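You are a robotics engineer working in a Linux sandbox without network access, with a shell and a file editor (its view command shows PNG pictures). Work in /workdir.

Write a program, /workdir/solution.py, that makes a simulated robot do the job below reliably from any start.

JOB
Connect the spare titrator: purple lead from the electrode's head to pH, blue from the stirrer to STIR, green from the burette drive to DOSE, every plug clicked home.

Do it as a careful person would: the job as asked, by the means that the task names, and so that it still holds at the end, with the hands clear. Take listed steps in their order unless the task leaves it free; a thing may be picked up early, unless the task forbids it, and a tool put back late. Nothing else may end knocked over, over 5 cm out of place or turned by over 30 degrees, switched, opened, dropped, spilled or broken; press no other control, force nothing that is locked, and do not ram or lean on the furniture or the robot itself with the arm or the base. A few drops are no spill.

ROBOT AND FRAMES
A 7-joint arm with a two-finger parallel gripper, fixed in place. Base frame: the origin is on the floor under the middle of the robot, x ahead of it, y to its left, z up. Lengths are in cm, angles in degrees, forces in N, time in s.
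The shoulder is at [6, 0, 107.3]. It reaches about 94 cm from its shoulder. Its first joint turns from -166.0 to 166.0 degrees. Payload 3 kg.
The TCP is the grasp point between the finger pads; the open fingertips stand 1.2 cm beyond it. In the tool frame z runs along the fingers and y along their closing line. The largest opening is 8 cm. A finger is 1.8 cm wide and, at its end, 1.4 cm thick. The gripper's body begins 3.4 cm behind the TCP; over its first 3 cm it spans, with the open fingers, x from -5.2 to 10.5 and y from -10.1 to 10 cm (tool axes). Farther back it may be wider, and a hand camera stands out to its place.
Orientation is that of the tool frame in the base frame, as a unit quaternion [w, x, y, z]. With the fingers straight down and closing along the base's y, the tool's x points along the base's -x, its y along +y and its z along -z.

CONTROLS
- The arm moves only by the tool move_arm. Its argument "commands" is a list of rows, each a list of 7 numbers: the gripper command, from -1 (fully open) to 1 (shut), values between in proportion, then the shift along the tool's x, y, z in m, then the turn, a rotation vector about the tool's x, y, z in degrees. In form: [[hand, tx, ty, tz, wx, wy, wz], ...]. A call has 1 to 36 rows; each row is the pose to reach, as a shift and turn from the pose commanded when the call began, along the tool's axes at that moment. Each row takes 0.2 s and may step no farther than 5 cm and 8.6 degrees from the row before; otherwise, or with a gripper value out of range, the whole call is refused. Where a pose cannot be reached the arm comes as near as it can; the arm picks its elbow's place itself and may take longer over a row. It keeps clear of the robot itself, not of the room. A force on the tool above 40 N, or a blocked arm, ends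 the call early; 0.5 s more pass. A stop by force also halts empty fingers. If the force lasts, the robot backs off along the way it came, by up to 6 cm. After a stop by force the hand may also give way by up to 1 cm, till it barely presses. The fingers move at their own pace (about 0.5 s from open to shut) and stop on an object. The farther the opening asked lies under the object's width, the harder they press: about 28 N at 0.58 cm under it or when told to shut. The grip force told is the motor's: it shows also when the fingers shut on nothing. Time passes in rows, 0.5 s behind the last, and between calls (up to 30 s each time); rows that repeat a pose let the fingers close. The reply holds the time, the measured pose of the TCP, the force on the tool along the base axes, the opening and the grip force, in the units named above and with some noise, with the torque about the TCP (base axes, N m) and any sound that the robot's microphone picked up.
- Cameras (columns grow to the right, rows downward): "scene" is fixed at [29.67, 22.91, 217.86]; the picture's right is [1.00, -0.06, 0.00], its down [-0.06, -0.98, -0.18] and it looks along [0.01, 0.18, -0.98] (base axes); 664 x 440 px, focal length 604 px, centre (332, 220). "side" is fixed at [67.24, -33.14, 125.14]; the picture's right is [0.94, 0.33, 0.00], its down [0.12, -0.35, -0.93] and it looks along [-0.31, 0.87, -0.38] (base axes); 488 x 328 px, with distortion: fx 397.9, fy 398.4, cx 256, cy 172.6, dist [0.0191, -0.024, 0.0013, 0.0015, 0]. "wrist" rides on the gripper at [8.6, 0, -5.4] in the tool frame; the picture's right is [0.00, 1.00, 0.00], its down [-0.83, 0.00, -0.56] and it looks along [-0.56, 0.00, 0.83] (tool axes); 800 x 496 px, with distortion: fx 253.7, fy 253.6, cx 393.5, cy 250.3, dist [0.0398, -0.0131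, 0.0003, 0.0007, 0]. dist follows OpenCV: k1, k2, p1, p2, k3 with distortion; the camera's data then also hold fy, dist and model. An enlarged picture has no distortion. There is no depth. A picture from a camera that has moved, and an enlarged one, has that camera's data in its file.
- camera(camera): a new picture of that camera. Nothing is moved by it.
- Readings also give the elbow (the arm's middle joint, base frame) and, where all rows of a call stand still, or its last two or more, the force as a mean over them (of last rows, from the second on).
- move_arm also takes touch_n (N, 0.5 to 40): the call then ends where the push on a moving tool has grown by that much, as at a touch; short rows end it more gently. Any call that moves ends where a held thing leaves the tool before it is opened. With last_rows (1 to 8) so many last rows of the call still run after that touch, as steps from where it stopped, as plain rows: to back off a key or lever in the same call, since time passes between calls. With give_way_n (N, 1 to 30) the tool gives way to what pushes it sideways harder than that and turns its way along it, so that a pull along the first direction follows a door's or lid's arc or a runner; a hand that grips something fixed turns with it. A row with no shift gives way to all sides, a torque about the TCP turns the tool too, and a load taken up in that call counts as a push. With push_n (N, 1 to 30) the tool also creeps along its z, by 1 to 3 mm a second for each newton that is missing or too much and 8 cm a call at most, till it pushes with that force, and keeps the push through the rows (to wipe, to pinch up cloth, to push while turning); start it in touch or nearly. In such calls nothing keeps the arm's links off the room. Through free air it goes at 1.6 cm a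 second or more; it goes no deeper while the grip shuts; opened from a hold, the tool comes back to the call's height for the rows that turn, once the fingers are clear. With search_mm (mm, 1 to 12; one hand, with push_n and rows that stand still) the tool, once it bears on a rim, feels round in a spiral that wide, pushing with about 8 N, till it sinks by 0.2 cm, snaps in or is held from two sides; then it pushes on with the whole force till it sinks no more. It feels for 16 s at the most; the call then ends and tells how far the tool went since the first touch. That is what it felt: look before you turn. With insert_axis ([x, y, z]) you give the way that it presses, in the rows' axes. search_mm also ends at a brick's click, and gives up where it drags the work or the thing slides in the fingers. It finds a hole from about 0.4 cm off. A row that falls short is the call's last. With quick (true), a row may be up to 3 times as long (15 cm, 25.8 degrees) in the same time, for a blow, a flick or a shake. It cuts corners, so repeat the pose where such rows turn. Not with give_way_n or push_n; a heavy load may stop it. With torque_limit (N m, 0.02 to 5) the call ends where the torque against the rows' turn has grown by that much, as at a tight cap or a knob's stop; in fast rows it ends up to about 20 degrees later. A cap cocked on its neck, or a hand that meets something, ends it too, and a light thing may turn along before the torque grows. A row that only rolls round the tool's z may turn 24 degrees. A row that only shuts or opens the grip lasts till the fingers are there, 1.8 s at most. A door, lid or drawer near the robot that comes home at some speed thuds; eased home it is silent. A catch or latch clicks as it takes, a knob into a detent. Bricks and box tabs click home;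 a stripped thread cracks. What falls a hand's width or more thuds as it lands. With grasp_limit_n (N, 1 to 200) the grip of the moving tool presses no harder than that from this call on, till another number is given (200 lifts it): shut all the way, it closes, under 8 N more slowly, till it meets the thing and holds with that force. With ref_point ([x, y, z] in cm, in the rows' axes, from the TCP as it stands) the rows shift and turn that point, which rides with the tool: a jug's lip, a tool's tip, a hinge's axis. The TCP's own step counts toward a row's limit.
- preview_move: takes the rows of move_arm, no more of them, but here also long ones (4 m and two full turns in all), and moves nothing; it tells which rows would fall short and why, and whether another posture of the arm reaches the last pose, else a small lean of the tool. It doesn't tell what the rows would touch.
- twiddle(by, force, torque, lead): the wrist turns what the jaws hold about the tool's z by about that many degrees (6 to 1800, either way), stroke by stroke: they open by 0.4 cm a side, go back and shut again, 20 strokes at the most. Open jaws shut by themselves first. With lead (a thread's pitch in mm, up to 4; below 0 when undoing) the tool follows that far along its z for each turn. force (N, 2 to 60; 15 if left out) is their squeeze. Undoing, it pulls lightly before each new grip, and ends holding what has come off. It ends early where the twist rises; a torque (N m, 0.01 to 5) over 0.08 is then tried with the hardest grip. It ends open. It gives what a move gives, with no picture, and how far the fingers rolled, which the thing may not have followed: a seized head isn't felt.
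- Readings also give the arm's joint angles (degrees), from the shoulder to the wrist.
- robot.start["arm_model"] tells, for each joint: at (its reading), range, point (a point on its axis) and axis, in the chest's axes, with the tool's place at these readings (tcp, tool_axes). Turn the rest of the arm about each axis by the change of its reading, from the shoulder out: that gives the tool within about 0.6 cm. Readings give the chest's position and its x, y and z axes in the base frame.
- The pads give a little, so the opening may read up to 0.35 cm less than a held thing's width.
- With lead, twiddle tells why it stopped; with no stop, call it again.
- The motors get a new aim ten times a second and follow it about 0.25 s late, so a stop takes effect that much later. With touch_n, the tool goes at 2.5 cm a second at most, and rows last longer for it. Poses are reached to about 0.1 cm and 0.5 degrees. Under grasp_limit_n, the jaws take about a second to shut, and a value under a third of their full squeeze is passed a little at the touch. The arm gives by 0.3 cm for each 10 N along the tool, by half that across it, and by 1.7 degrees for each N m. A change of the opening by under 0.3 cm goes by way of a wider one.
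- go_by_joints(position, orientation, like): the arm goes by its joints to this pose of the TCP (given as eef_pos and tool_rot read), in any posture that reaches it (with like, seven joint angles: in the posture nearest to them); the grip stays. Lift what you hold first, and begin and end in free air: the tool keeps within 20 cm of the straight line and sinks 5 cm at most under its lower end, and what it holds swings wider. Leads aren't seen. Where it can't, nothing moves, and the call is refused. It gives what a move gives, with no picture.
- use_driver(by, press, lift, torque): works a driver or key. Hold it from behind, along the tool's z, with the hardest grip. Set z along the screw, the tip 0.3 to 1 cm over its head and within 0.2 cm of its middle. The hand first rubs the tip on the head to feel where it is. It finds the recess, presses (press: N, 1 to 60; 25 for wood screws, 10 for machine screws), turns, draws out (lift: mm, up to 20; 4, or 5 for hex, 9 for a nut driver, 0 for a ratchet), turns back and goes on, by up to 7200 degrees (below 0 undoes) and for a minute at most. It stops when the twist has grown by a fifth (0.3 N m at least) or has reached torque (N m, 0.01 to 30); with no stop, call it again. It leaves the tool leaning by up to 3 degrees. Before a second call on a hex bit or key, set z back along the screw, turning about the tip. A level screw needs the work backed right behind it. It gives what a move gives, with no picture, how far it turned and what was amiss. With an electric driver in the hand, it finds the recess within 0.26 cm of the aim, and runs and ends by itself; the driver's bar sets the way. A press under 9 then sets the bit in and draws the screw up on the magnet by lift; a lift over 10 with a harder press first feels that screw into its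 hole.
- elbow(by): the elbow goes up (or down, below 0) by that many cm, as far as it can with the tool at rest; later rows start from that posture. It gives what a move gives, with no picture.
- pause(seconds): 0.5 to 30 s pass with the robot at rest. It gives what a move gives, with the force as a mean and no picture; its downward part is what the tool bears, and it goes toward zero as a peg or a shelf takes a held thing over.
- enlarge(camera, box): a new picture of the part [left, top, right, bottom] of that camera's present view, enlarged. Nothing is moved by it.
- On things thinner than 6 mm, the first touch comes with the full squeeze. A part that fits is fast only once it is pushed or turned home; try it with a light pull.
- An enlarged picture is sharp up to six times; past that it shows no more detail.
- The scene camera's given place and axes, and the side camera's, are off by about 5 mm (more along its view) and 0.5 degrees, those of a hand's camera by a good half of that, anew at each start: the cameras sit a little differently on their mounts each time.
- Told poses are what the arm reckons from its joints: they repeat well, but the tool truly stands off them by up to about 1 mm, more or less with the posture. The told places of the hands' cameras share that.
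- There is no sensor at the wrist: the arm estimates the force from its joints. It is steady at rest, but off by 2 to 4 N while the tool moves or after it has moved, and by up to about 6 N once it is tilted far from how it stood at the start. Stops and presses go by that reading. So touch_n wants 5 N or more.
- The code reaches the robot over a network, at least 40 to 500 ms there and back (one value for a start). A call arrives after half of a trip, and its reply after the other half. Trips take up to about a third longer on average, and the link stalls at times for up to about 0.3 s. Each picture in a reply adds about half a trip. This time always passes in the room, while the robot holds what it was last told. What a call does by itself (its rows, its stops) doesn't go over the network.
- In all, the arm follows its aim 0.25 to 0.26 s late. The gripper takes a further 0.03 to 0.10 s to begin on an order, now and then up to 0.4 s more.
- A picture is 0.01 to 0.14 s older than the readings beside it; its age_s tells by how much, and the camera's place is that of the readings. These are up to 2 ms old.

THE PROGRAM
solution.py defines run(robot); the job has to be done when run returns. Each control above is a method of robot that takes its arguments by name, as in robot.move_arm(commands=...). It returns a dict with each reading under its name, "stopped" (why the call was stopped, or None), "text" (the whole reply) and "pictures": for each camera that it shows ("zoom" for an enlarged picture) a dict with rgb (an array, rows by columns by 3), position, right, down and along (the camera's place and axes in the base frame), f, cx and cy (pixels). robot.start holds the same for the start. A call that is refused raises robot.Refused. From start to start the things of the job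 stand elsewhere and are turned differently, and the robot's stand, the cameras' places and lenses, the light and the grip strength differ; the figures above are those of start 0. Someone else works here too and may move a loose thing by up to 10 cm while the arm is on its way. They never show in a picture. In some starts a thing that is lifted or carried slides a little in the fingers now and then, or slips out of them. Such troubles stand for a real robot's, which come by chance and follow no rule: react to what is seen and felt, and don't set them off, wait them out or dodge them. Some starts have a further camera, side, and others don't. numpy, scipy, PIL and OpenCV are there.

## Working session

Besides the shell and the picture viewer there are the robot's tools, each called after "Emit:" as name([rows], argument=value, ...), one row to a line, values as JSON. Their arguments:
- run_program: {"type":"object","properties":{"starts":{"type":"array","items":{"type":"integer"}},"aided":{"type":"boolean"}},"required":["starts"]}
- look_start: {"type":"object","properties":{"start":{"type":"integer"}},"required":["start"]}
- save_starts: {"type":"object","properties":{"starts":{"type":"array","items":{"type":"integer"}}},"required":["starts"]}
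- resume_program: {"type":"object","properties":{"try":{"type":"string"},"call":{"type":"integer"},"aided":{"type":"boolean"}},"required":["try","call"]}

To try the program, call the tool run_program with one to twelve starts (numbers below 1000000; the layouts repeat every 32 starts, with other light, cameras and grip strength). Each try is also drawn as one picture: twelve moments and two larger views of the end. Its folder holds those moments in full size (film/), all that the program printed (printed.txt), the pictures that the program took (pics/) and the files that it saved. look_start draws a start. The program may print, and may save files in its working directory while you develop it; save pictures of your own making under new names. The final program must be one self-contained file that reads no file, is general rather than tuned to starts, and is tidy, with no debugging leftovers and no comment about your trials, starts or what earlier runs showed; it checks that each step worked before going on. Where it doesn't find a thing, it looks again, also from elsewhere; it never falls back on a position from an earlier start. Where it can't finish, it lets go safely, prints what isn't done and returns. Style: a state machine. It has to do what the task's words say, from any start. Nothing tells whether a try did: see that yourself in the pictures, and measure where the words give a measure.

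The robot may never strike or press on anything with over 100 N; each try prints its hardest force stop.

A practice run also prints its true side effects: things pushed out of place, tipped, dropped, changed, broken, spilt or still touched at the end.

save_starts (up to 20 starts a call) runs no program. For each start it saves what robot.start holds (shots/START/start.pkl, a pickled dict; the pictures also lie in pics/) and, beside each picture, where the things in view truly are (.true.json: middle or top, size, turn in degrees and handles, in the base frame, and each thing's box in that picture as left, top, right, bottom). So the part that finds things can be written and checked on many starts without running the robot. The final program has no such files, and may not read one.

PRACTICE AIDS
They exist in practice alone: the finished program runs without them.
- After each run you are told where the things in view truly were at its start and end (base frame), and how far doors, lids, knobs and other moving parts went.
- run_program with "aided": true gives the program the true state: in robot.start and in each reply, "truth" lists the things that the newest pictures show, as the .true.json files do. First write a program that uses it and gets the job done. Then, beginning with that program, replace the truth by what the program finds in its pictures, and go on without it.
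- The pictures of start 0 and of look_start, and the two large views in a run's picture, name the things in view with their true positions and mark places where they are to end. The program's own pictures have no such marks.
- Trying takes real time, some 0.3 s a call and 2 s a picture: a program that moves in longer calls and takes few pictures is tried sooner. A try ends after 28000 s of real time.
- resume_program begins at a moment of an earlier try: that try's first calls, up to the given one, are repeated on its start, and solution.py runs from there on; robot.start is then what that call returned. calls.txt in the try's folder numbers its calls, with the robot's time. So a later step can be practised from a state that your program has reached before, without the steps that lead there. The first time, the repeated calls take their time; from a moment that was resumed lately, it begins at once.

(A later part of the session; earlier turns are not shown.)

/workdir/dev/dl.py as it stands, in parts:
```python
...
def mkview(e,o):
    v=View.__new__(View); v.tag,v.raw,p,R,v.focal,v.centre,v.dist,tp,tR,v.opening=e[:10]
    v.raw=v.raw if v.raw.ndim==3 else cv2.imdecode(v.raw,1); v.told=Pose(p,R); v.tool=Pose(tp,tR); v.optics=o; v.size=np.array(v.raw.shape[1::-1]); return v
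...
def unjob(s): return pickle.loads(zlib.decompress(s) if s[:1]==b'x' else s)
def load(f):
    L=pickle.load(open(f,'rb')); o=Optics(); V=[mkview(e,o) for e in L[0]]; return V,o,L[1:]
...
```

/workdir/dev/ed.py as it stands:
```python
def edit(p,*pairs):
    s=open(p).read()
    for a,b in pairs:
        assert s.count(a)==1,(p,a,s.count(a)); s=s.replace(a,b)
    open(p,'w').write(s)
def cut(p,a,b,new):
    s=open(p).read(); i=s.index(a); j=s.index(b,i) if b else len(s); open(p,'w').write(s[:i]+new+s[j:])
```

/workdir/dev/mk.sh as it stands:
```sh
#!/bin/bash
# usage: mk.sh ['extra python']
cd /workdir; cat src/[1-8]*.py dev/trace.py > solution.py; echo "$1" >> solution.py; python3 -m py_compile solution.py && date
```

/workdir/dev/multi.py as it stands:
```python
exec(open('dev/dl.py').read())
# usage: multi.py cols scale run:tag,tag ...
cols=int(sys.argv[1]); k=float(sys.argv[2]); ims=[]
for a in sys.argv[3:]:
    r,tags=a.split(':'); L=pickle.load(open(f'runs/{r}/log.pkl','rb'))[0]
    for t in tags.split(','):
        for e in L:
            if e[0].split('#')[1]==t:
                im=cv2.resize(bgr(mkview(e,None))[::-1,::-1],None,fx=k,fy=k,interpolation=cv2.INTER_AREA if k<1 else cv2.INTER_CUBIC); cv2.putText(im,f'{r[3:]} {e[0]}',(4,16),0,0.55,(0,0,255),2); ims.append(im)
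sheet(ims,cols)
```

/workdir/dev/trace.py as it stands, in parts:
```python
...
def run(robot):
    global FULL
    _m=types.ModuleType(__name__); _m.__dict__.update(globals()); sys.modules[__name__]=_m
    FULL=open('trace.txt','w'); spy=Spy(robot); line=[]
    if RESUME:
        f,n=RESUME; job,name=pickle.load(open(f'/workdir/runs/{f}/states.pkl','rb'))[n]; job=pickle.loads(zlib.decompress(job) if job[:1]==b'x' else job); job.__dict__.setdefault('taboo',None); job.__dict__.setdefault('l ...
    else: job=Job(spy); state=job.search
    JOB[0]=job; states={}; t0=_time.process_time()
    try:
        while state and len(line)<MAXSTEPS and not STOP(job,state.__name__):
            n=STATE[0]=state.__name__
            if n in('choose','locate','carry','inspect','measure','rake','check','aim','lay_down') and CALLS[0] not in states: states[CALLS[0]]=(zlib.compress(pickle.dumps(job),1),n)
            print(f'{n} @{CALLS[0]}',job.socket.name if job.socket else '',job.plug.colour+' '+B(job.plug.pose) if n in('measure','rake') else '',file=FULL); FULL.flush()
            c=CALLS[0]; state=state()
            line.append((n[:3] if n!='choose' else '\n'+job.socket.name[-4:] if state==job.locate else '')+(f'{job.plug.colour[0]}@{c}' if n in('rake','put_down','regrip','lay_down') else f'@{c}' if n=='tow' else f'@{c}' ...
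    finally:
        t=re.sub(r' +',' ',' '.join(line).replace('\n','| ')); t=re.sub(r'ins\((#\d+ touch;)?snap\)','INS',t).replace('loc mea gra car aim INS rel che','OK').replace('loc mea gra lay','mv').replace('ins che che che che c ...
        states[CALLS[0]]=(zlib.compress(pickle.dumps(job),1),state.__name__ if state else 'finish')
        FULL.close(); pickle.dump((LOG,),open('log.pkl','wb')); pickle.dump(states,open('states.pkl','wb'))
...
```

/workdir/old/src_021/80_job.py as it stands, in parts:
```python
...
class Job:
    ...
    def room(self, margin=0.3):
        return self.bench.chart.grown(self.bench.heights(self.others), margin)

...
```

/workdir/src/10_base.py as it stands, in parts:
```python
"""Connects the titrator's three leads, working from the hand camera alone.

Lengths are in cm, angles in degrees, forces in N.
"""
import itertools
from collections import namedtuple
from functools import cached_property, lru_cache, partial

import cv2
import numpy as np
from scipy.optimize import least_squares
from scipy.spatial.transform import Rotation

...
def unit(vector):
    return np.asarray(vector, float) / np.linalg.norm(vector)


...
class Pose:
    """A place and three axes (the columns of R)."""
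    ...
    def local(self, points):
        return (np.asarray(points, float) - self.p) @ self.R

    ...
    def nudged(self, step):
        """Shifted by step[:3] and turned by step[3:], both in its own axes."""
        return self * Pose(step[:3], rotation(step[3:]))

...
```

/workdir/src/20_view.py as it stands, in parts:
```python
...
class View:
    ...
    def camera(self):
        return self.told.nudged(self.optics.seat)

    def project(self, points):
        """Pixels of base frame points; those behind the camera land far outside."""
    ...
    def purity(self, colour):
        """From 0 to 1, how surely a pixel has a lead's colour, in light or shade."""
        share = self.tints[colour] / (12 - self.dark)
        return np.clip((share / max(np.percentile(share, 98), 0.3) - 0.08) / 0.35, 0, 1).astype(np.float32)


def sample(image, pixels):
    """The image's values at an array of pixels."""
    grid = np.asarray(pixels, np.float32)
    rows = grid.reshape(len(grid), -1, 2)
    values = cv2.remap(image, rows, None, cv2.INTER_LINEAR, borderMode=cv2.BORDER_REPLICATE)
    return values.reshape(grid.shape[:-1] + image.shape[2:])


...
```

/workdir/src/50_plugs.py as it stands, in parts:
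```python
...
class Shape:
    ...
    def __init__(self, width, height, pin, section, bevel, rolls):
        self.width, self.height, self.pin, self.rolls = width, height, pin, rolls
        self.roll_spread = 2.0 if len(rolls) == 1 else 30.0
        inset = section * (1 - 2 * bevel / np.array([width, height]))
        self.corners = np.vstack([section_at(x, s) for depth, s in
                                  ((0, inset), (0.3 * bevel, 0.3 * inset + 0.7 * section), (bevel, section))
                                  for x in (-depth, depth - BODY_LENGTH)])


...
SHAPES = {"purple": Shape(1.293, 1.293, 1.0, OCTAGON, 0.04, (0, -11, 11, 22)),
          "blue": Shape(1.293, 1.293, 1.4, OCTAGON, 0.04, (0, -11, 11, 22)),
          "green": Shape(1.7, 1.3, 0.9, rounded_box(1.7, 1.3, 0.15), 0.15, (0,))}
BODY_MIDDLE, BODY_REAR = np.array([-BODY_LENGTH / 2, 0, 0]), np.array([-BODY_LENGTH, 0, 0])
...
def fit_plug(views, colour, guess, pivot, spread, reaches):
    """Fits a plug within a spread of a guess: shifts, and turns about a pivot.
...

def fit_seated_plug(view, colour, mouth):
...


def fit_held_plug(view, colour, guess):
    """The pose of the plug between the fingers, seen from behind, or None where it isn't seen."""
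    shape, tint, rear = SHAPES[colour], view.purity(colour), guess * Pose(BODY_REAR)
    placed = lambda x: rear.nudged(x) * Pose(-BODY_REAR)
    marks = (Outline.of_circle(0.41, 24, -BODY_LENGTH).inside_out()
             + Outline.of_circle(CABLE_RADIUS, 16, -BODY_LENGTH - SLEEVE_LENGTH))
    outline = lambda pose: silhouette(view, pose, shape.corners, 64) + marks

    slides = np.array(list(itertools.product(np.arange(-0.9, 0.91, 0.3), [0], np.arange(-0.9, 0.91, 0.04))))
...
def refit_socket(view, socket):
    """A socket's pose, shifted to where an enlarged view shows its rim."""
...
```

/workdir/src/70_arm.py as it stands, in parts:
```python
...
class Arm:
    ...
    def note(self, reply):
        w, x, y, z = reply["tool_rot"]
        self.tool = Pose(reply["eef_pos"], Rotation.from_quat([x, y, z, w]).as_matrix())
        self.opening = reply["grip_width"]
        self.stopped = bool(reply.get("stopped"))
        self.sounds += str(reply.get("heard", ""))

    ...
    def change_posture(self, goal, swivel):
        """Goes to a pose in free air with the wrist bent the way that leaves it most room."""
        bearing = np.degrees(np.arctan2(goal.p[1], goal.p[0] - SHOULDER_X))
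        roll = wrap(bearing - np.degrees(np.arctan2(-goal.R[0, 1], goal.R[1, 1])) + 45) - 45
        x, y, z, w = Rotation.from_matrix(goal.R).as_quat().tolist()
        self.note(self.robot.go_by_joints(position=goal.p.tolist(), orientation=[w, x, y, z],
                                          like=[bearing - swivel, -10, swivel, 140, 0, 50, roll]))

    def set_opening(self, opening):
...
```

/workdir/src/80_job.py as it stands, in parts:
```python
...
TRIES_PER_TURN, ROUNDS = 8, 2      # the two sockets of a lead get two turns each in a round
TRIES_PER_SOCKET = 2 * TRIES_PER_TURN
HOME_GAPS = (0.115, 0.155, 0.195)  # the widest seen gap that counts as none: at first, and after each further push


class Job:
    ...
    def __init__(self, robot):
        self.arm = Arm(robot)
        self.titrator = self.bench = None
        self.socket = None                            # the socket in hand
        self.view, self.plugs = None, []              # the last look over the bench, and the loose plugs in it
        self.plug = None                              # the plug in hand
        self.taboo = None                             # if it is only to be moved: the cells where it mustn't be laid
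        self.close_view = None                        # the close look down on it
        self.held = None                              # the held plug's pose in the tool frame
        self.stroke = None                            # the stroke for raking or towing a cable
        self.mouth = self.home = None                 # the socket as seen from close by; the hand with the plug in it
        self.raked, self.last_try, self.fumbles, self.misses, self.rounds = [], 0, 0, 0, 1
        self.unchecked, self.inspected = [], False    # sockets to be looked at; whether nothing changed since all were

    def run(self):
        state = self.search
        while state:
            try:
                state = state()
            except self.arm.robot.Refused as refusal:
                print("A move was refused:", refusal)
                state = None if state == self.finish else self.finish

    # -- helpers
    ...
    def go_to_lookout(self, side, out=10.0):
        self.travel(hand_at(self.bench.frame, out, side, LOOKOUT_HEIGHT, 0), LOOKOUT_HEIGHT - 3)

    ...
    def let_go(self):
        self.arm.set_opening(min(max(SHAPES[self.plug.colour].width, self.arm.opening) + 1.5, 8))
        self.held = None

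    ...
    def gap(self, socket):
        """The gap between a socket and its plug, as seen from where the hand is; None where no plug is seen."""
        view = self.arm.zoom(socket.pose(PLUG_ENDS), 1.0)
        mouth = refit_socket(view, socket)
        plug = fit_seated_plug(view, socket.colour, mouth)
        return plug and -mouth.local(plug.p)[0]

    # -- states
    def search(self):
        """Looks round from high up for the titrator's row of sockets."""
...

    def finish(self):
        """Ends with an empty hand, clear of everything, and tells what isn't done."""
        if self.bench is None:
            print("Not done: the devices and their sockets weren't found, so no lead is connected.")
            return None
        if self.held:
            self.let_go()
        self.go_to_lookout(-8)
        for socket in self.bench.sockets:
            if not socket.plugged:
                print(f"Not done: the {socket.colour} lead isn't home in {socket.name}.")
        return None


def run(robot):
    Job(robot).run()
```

```bash
cd /workdir && python3 - <<'EOF'
exec(open('dev/ed.py').read())
cut('src/50_plugs.py','def fit_seated_plug','def fit_held_plug','''def fit_seated_plug(view, colour, mouth):
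    """The pose of a plug that sticks in a socket, or None where none is seen. It begins where the sleeve does."""
    gaps, facing = np.arange(-0.1, 1.5, 0.02), 0.42 * unit(mouth.local(view.camera.p) * [0, 1, 1])
    points = [[BODY_REAR + facing - [gap + step, 0, 0] for step in np.linspace(-0.2, 0.2, 10)] for gap in gaps]
    coloured = sample(view.purity(colour), view.project(mouth(points)))
    drops = coloured[:, :5].mean(axis=1) - coloured[:, 5:].mean(axis=1)
    pose, (seen,) = fit_plug([view], colour, mouth * Pose([-gaps[np.argmax(drops)], 0, 0]), np.zeros(3),
                             (0.1, 0.04, 0.04, 12, 2, 3), (0.2, 0.15, 0.1))
    return pose if drops.max() > 0.5 and seen > 0.45 else None


''')
EOF
cat > dev/t_gap.py <<'EOF'
exec(open('dev/dl.py').read())
from multiprocessing import Pool
cv2.setNumThreads(1)
OLD={}; exec(''.join(open(f).read() for f in sorted(glob.glob('/workdir/old/src_039/[1-8]*.py'))),OLD)
def one(d):
    try:
        S=pickle.load(open(d+'/states.pkl','rb')); L=pickle.load(open(d+'/log.pkl','rb'))[0]
    except Exception as e: return []
    out=[]; job=unjob(S[max(S)][0]); b=job.bench
    for e in L:
        if not e[0].startswith('check'): continue
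        v=mkview(e,job.arm.optics)
        s=min(b.sockets,key=lambda s:np.linalg.norm(v.project(s.pose(BODY_MIDDLE))-v.size/2)); mouth=refit_socket(v,s)
        g=lambda p: np.nan if p is None else -mouth.local(p.p)[0]
        out.append((d[5:],e[0],s.name,g(OLD['fit_seated_plug'](v,s.colour,mouth)),g(fit_seated_plug(v,s.colour,mouth))))
    return out
ds=sorted(sum([glob.glob(f'runs/{r}*') for r in sys.argv[1:]],[]))
R=sum(Pool(2).map(one,ds,1),[]); print(len(R))
for n in sorted({r[2] for r in R}):
    x=np.array([r[3:] for r in R if r[2]==n]); print(n,len(x),'old',np.nanpercentile(x[:,0],[5,50,90]).round(2),np.isnan(x[:,0]).sum(),'new',np.nanpercentile(x[:,1],[5,50,90]).round(2),np.isnan(x[:,1]).sum())
print('; '.join('%s_%s%s %s %.2f>%.2f'%(r[0][1:3],r[0][9:],r[1][5:],r[2][-4:],r[3],r[4]) for r in R if not r[4]<0.1 or r[4]<-0.1 or np.isnan(r[3])))
EOF
time python3 dev/t_gap.py 028 030 031 035 036 037 039
```

```text
607
DOSE 107 old [-0.01  0.08  0.13] 0 new [-0.01  0.08  0.14] 0
STIR 93 old [-0.01  0.01  0.04] 0 new [-0.01  0.02  0.04] 0
pH 111 old [-0.02  0.01  0.21] 6 new [-0.01  0.02  0.17] 6
the burette drive 90 old [-0.03  0.08  0.09] 0 new [-0.02  0.07  0.08] 0
the electrode's head 112 old [-0.    0.04  0.1 ] 11 new [0.01 0.04 0.09] 17
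the stirrer 94 old [-0.03 -0.01  0.01] 0 new [-0.02 -0.01  0.01] 0
28_47#107 head 0.05>0.14; 28_47#196 head 0.07>0.16; 28_50#206 head 0.03>nan; 28_52#168 DOSE 0.10>0.11; 28_52#170 DOSE 0.11>0.10; 28_64#94 head 0.27>nan; 28_64#213 head 0.02>nan; 30_60#212 DOSE 0.15>0.16; 30_60#214 DOSE 0.17>0.17; 30_60#216 DOSE 0.08>0.17; 30_60#224 DOSE 0.15>0.16; 30_60#226 DOSE 0.05>0.14; 30_60#230 DOSE 0.14>0.14; 30_66#71 head 0.41>nan; 30_67#86 head nan>nan; 30_67#193 head nan>0.03; 30_68#88 head 0.06>nan; 31_70#63 head nan>nan; 31_72#207 pH 0.17>0.18; 31_72#209 pH 0.16>0.17; 31_72#211 pH 0.16>0.17; 31_72#231 head 0.03>0.10; 31_73#235 DOSE 0.11>0.10; 31_73#239 pH 0.12>0.13; 31_73#241 pH 0.10>0.11; 31_74#87 head 0.30>nan; 31_75#187 pH 0.24>0.25; 31_75#189 pH 0.24>0.24; 31_75#191 pH 0.24>0.25; 31_77#94 head 0.05>0.10; 31_78#74 head -0.06>nan; 31_78#197 pH nan>nan; 31_78#199 pH nan>nan; 31_78#201 pH nan>nan; 31_78#203 head nan>nan; 35_79#94 head nan>0.08; 35_79#205 head nan>0.06; 35_81#102 head 0.98>nan; 35_82#79 head 0.05>0.11; 35_82#164 DOSE 0.13>0.13; 35_82#166 DOSE 0.10>0.11; 35_83#93 head 0.09>nan; 35_84#94 head 0.02>nan; 35_85#128 pH nan>nan; 35_85#130 pH nan>nan; 35_85#132 pH nan>nan; 35_86#79 head 0.02>nan; 35_86#164 DOSE 0.11>0.10; 35_86#168 DOSE 0.11>0.10; 36_85#212 DOSE 0.14>0.14; 36_85#214 DOSE 0.05>0.14; 36_85#218 DOSE 0.16>0.15; 36_85#220 DOSE 0.07>0.12; 36_85#222 DOSE 0.08>0.12; 36_85#226 pH 0.28>0.29; 36_85#228 pH 0.30>0.31; 36_85#230 pH 0.30>0.30; 36_85#242 DOSE 0.11>0.14; 37_85#277 DOSE 0.15>0.14; 37_85#279 DOSE 0.13>0.13; 37_85#281 DOSE 0.09>0.12; 37_85#289 DOSE 0.13>0.12; 37_85#291 DOSE 0.12>0.12; 37_85#293 DOSE 0.14>0.14; 37_85#301 DOSE 0.11>0.12; 37_85#305 DOSE 0.13>0.13; 37_85#307 DOSE 0.10>0.10; 37_85#309 DOSE 0.11>0.11; 37_85#313 pH 0.29>0.29; 37_85#315 pH 0.30>0.31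; 37_85#317 pH 0.31>0.30; 37_85#329 DOSE 0.02>0.11; 39_89#95 head 0.22>nan; 39_89#246 head nan>nan; 39_90#183 DOSE 0.01>0.10; 39_91#102 head nan>0.05; 39_91#193 head nan>nan; 39_94#155 DOSE 0.00>0.11; 39_96#93 head nan>0.01; 39_96#189 DOSE 0.11>0.11; 39_96#193 DOSE 0.11>0.10; 39_96#199 head nan>0.14
real	1m25.146s
user	2m6.273s
sys	0m4.481s
```

```bash
cd /workdir && python3 dev/multi.py 4 0.45 028_start50:206 028_start64:94,213 030_start66:71 030_start67:86 030_start68:88 031_start70:63 031_start74:87 031_start78:74,203 035_start81:102 035_start83:93 035_start84:94 035_start86:79 039_start89:95,246
```

```text
(no output)
```

View /workdir/view/a.png

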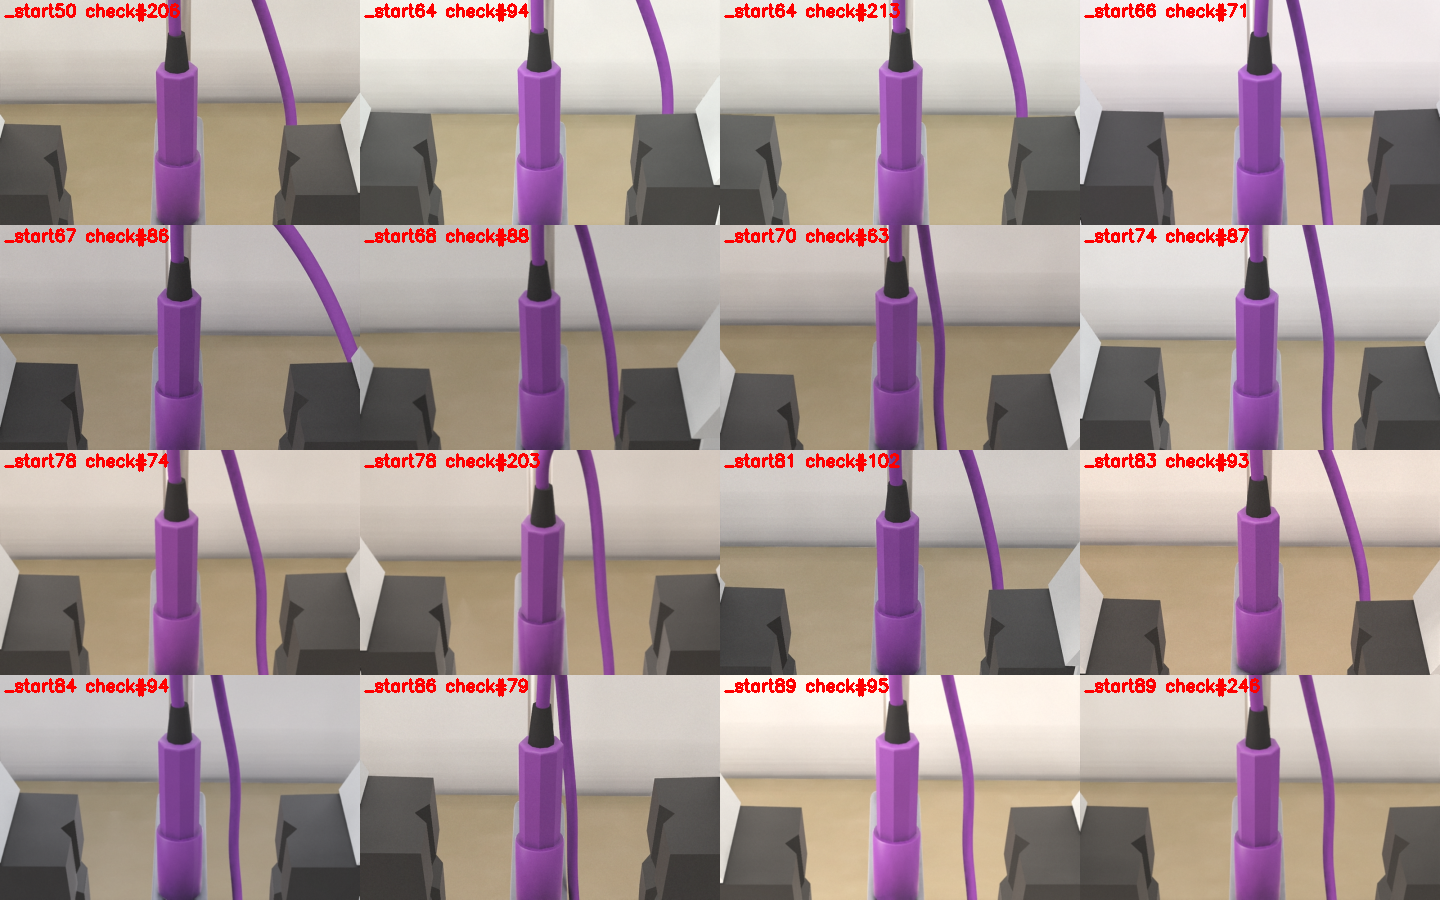

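```bash
cd /workdir && python3 - <<'EOF'
exec(open('dev/ed.py').read())
edit('src/50_plugs.py',
('''    pose, (seen,) = fit_plug([view], colour, mouth * Pose([-gaps[np.argmax(drops)], 0, 0]), np.zeros(3),
                             (0.1, 0.04, 0.04, 12, 2, 3), (0.2, 0.15, 0.1))
''','''    starts = [mouth.nudged([-gaps[np.argmax(drops)], 0, 0, roll, 0, 0]) for roll in SHAPES[colour].rolls]
    fits = [fit_plug([view], colour, start, np.zeros(3), (0.1, 0.04, 0.04, 12, 2, 3), (0.25, 0.15, 0.1))
            for start in starts]
    pose, (seen,) = max(fits, key=lambda fit: fit[1])
'''),
('''        self.width, self.height, self.pin, self.rolls = width, height, pin, rolls
''','''        self.width, self.height, self.pin, self.bevel, self.rolls = width, height, pin, bevel, rolls
'''))
edit('src/80_job.py',
('''        return plug and -mouth.local(plug.p)[0]
''','''        return plug and -mouth.local(plug.p)[0] - SHAPES[socket.colour].bevel / 2
'''),
('''(0.115, 0.155, 0.195)  #''','''(0.095, 0.135, 0.175)  #'''))
EOF
sed -i 's/if not r\[4\]<0.1 or r\[4\]<-0.1 or np.isnan(r\[3\])/if not r[4]<(0.17 if r[2][-4:] in ("DOSE","rive") else 0.115) or r[4]<-0.1/' dev/t_gap.py
time python3 dev/t_gap.py 028 030 031 035 036 037 039
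```

```text
607
DOSE 107 old [-0.01  0.08  0.13] 0 new [-0.01  0.08  0.14] 0
STIR 93 old [-0.01  0.01  0.04] 0 new [-0.    0.02  0.04] 0
pH 111 old [-0.02  0.01  0.21] 6 new [-0.02  0.02  0.17] 6
the burette drive 90 old [-0.03  0.08  0.09] 0 new [-0.02  0.06  0.09] 0
the electrode's head 112 old [-0.    0.04  0.1 ] 11 new [-0.    0.03  0.06] 0
the stirrer 94 old [-0.03 -0.01  0.01] 0 new [-0.02 -0.01  0.01] 0
30_60#216 DOSE 0.08>0.18; 31_72#207 pH 0.17>0.17; 31_72#209 pH 0.16>0.17; 31_72#211 pH 0.16>0.17; 31_73#239 pH 0.12>0.14; 31_75#187 pH 0.24>0.25; 31_75#189 pH 0.24>0.24; 31_75#191 pH 0.24>0.25; 31_78#197 pH nan>nan; 31_78#199 pH nan>nan; 31_78#201 pH nan>nan; 31_78#203 head nan>-0.15; 35_85#128 pH nan>nan; 35_85#130 pH nan>nan; 35_85#132 pH nan>nan; 36_85#226 pH 0.28>0.27; 36_85#228 pH 0.30>0.31; 36_85#230 pH 0.30>0.30; 37_85#313 pH 0.29>0.29; 37_85#315 pH 0.30>0.31; 37_85#317 pH 0.31>0.30
real	1m33.115s
user	2m33.415s
sys	0m3.640s
```

```bash
cd /workdir && python3 - <<'EOF'
exec(open('dev/ed.py').read())
edit('src/70_arm.py',
('''        """Goes to a pose in free air with the wrist bent the way that leaves it most room."""''',
 '''        """Goes to a pose in free air with the wrist bent the way that leaves it most room; stays put if it can't."""'''),
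('''        self.note(self.robot.go_by_joints(position=goal.p.tolist(), orientation=[w, x, y, z],
                                          like=[bearing - swivel, -10, swivel, 140, 0, 50, roll]))
''','''        with suppress(self.robot.Refused):
            self.note(self.robot.go_by_joints(position=goal.p.tolist(), orientation=[w, x, y, z],
                                              like=[bearing - swivel, -10, swivel, 140, 0, 50, roll]))
'''))
edit('src/10_base.py',
('''from functools''','''from contextlib import suppress
from functools'''),
('''"""Connects the titrator's three leads, working from the hand camera alone.

''','''"""Connects the titrator's three leads, working from the hand camera alone.

The job is a state machine (class Job):

    search -> survey -> choose                      find and measure the devices and their six sockets
    choose -> locate -> measure -> grasp            find the next socket's plug and take it
    grasp -> carry -> aim -> insert -> release      push it in until it clicks
    release -> choose -> check (-> regrip)          see that it leaves no gap
    rake, tow, put_down, lay_down -> locate         first move a plug that the hand can't take as it lies
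    choose -> inspect -> finish -> report           look at all plugs once more and take the hand away

'''))
edit('src/80_job.py',
('''                print("A move was refused:", refusal)
                state = None if state == self.finish else self.finish
''','''                print("A call was refused:", refusal)
                self.refusals += 1
                state = self.report if state == self.finish else self.recover
'''),
('''        self.raked, self.last_try, self.fumbles, self.misses, self.rounds = [], 0, 0, 0, 1
''','''        self.raked, self.last_try = [], 0             # where this turn's rakes began; the try with which it ends
        self.fumbles, self.misses = 0, 0              # failed grasps in this turn; failed pushes with this grasp
        self.rounds, self.refusals = 1, 0
'''),
('''TRIES_PER_SOCKET = 2 * TRIES_PER_TURN
''','''TRIES_PER_SOCKET = 2 * TRIES_PER_TURN
MOST_REFUSALS = 4
'''))
cut('src/80_job.py','    def finish(self):','def run(robot)','''    def recover(self):
        """Goes on after a refused call, first laying down what is held."""
        if self.bench is None or self.refusals > MOST_REFUSALS:
            return self.finish
        return self.put_down if self.held else self.choose

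    def finish(self):
        """Leaves the hand empty and clear of everything."""
        if self.held:
            self.let_go()
        if self.bench:
            self.go_to_lookout(-8)
        return self.report

    def report(self):
        """Tells what isn't done."""
        if self.bench is None:
            print("Not done: the devices and their sockets weren't found, so no lead is connected.")
            return None
        for socket in self.bench.sockets:
            if not socket.plugged:
                print(f"Not done: the {socket.colour} lead isn't home in {socket.name}.")
        return None


''')
EOF
cat src/[1-8]*.py > /tmp/final.py && python3 - <<'EOF'
import ast,re,collections
s=open('/tmp/final.py').read(); t=ast.parse(s)
words=collections.Counter(re.findall(r'[A-Za-z_]\w*',s))
defs=set()
for n in ast.walk(t):
    if isinstance(n,(ast.FunctionDef,ast.ClassDef)): defs.add(n.name)
    if isinstance(n,ast.Name) and isinstance(n.ctx,ast.Store): defs.add(n.id)
    if isinstance(n,ast.Attribute) and isinstance(n.ctx,ast.Store): defs.add(n.attr)
    if isinstance(n,ast.alias): defs.add(n.asname or n.name)
print('once:',[d for d in defs if words[d]<2])
for f in ast.walk(t):
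    if isinstance(f,ast.FunctionDef):
        st={n.id for n in ast.walk(f) if isinstance(n,ast.Name) and isinstance(n.ctx,ast.Store)}|{a.arg for a in f.args.args}
        ld={n.id for n in ast.walk(f) if isinstance(n,ast.Name) and isinstance(n.ctx,ast.Load)}
        if st-ld-{'_','self'}: print(f.name,st-ld-{'_','self'})
at_st={n.attr for n in ast.walk(t) if isinstance(n,ast.Attribute) and isinstance(n.ctx,ast.Store)}; at_ld={n.attr for n in ast.walk(t) if isinstance(n,ast.Attribute) and isinstance(n.ctx,ast.Load)}
print('attrs never read',at_st-at_ld)
print('long',[i+1 for i,l in enumerate(s.splitlines()) if len(l)>120],'lines',s.count('\n'))
print([l for l in s.splitlines() if re.search(r'\bopen\(|pickle|truth|print\(|start \d|trial',l)])
EOF
sed -i "s/replace('ins che che che che che che ins fin','END')/replace('ins che che che che che che ins fin rep','END')/" dev/trace.py; dev/mk.sh
```

```text
once: ['__call__', '__mul__', '__add__']
attrs never read set()
long [] lines 1703
['                print("A call was refused:", refusal)', '            print("Not done: the devices and their sockets weren\'t found, so no lead is connected.")', '                print(f"Not done: the {socket.colour} lead isn\'t home in {socket.name}.")']
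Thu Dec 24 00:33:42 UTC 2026
```

```bash
cd /workdir && ls && wc -l src/*.py && cat dev/mk.sh && cat src/10_base.py
```

```text
__pycache__
dev
old
pics
runs
shots
solution.py
src
start0
view
   94 src/10_base.py
  168 src/20_view.py
   48 src/30_pads.py
  100 src/40_sockets.py
  228 src/50_plugs.py
  217 src/60_bench.py
  276 src/65_hand.py
  106 src/70_arm.py
  466 src/80_job.py
 1703 total
#!/bin/bash
# usage: mk.sh ['extra python']
cd /workdir; cat src/[1-8]*.py dev/trace.py > solution.py; echo "$1" >> solution.py; python3 -m py_compile solution.py && date
"""Connects the titrator's three leads, working from the hand camera alone.

The job is a state machine (class Job):

    search -> survey -> choose                      find and measure the devices and their six sockets
    choose -> locate -> measure -> grasp            find the next socket's plug and take it
    grasp -> carry -> aim -> insert -> release      push it in until it clicks
    release -> choose -> check (-> regrip)          see that it leaves no gap
    rake, tow, put_down, lay_down -> locate         first move a plug that the hand can't take as it lies
    choose -> inspect -> finish -> report           look at all plugs once more and take the hand away

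Lengths are in cm, angles in degrees, forces in N.
"""
import itertools
from collections import namedtuple
from contextlib import suppress
from functools import cached_property, lru_cache, partial

import cv2
import numpy as np
from scipy.optimize import least_squares
from scipy.spatial.transform import Rotation

UP = np.array([0.0, 0.0, 1.0])
HUES = {"purple": (265, 335), "blue": (195, 240), "green": (95, 160)}


# ---------------------------------------------------------------- geometry

def unit(vector):
    return np.asarray(vector, float) / np.linalg.norm(vector)


def wrap(angle):
    return (angle + 180.0) % 360.0 - 180.0


def heading_of(vector):
    return float(np.degrees(np.arctan2(vector[1], vector[0])))


def rotation(vector):
    return Rotation.from_rotvec(vector, degrees=True).as_matrix()


def rotation_vector(matrix):
    return Rotation.from_matrix(matrix).as_rotvec(degrees=True)


def level_axes(heading, dip=0.0, roll=0.0):
    """Axes with x along a heading (dipping by dip), y to its left and z on top."""
    return Rotation.from_euler("ZYX", [heading, dip, roll], degrees=True).as_matrix()


def hand_axes(lean):
    """The tool's axes in those of a held plug: camera behind, hand leaning back by lean."""
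    return rotation([0, 180 - lean, 0])


class Pose:
    """A place and three axes (the columns of R)."""

    def __init__(self, p, R=None):
        self.p = np.array(p, float)
        self.R = np.eye(3) if R is None else np.array(R, float)

    def __call__(self, points):
        return np.asarray(points, float) @ self.R.T + self.p

    def __mul__(self, other):
        return Pose(self(other.p), self.R @ other.R)

    def inverse(self):
        return Pose(-self.p @ self.R, self.R.T)

    def local(self, points):
        return (np.asarray(points, float) - self.p) @ self.R

    def shifted(self, vector):
        return Pose(self.p + vector, self.R)

    def nudged(self, step):
        """Shifted by step[:3] and turned by step[3:], both in its own axes."""
        return self * Pose(step[:3], rotation(step[3:]))

    @property
    def heading(self):
        return heading_of(self.R[:, 0])

    @property
    def dip(self):
        return float(np.degrees(np.arcsin(-self.R[2, 0])))
```

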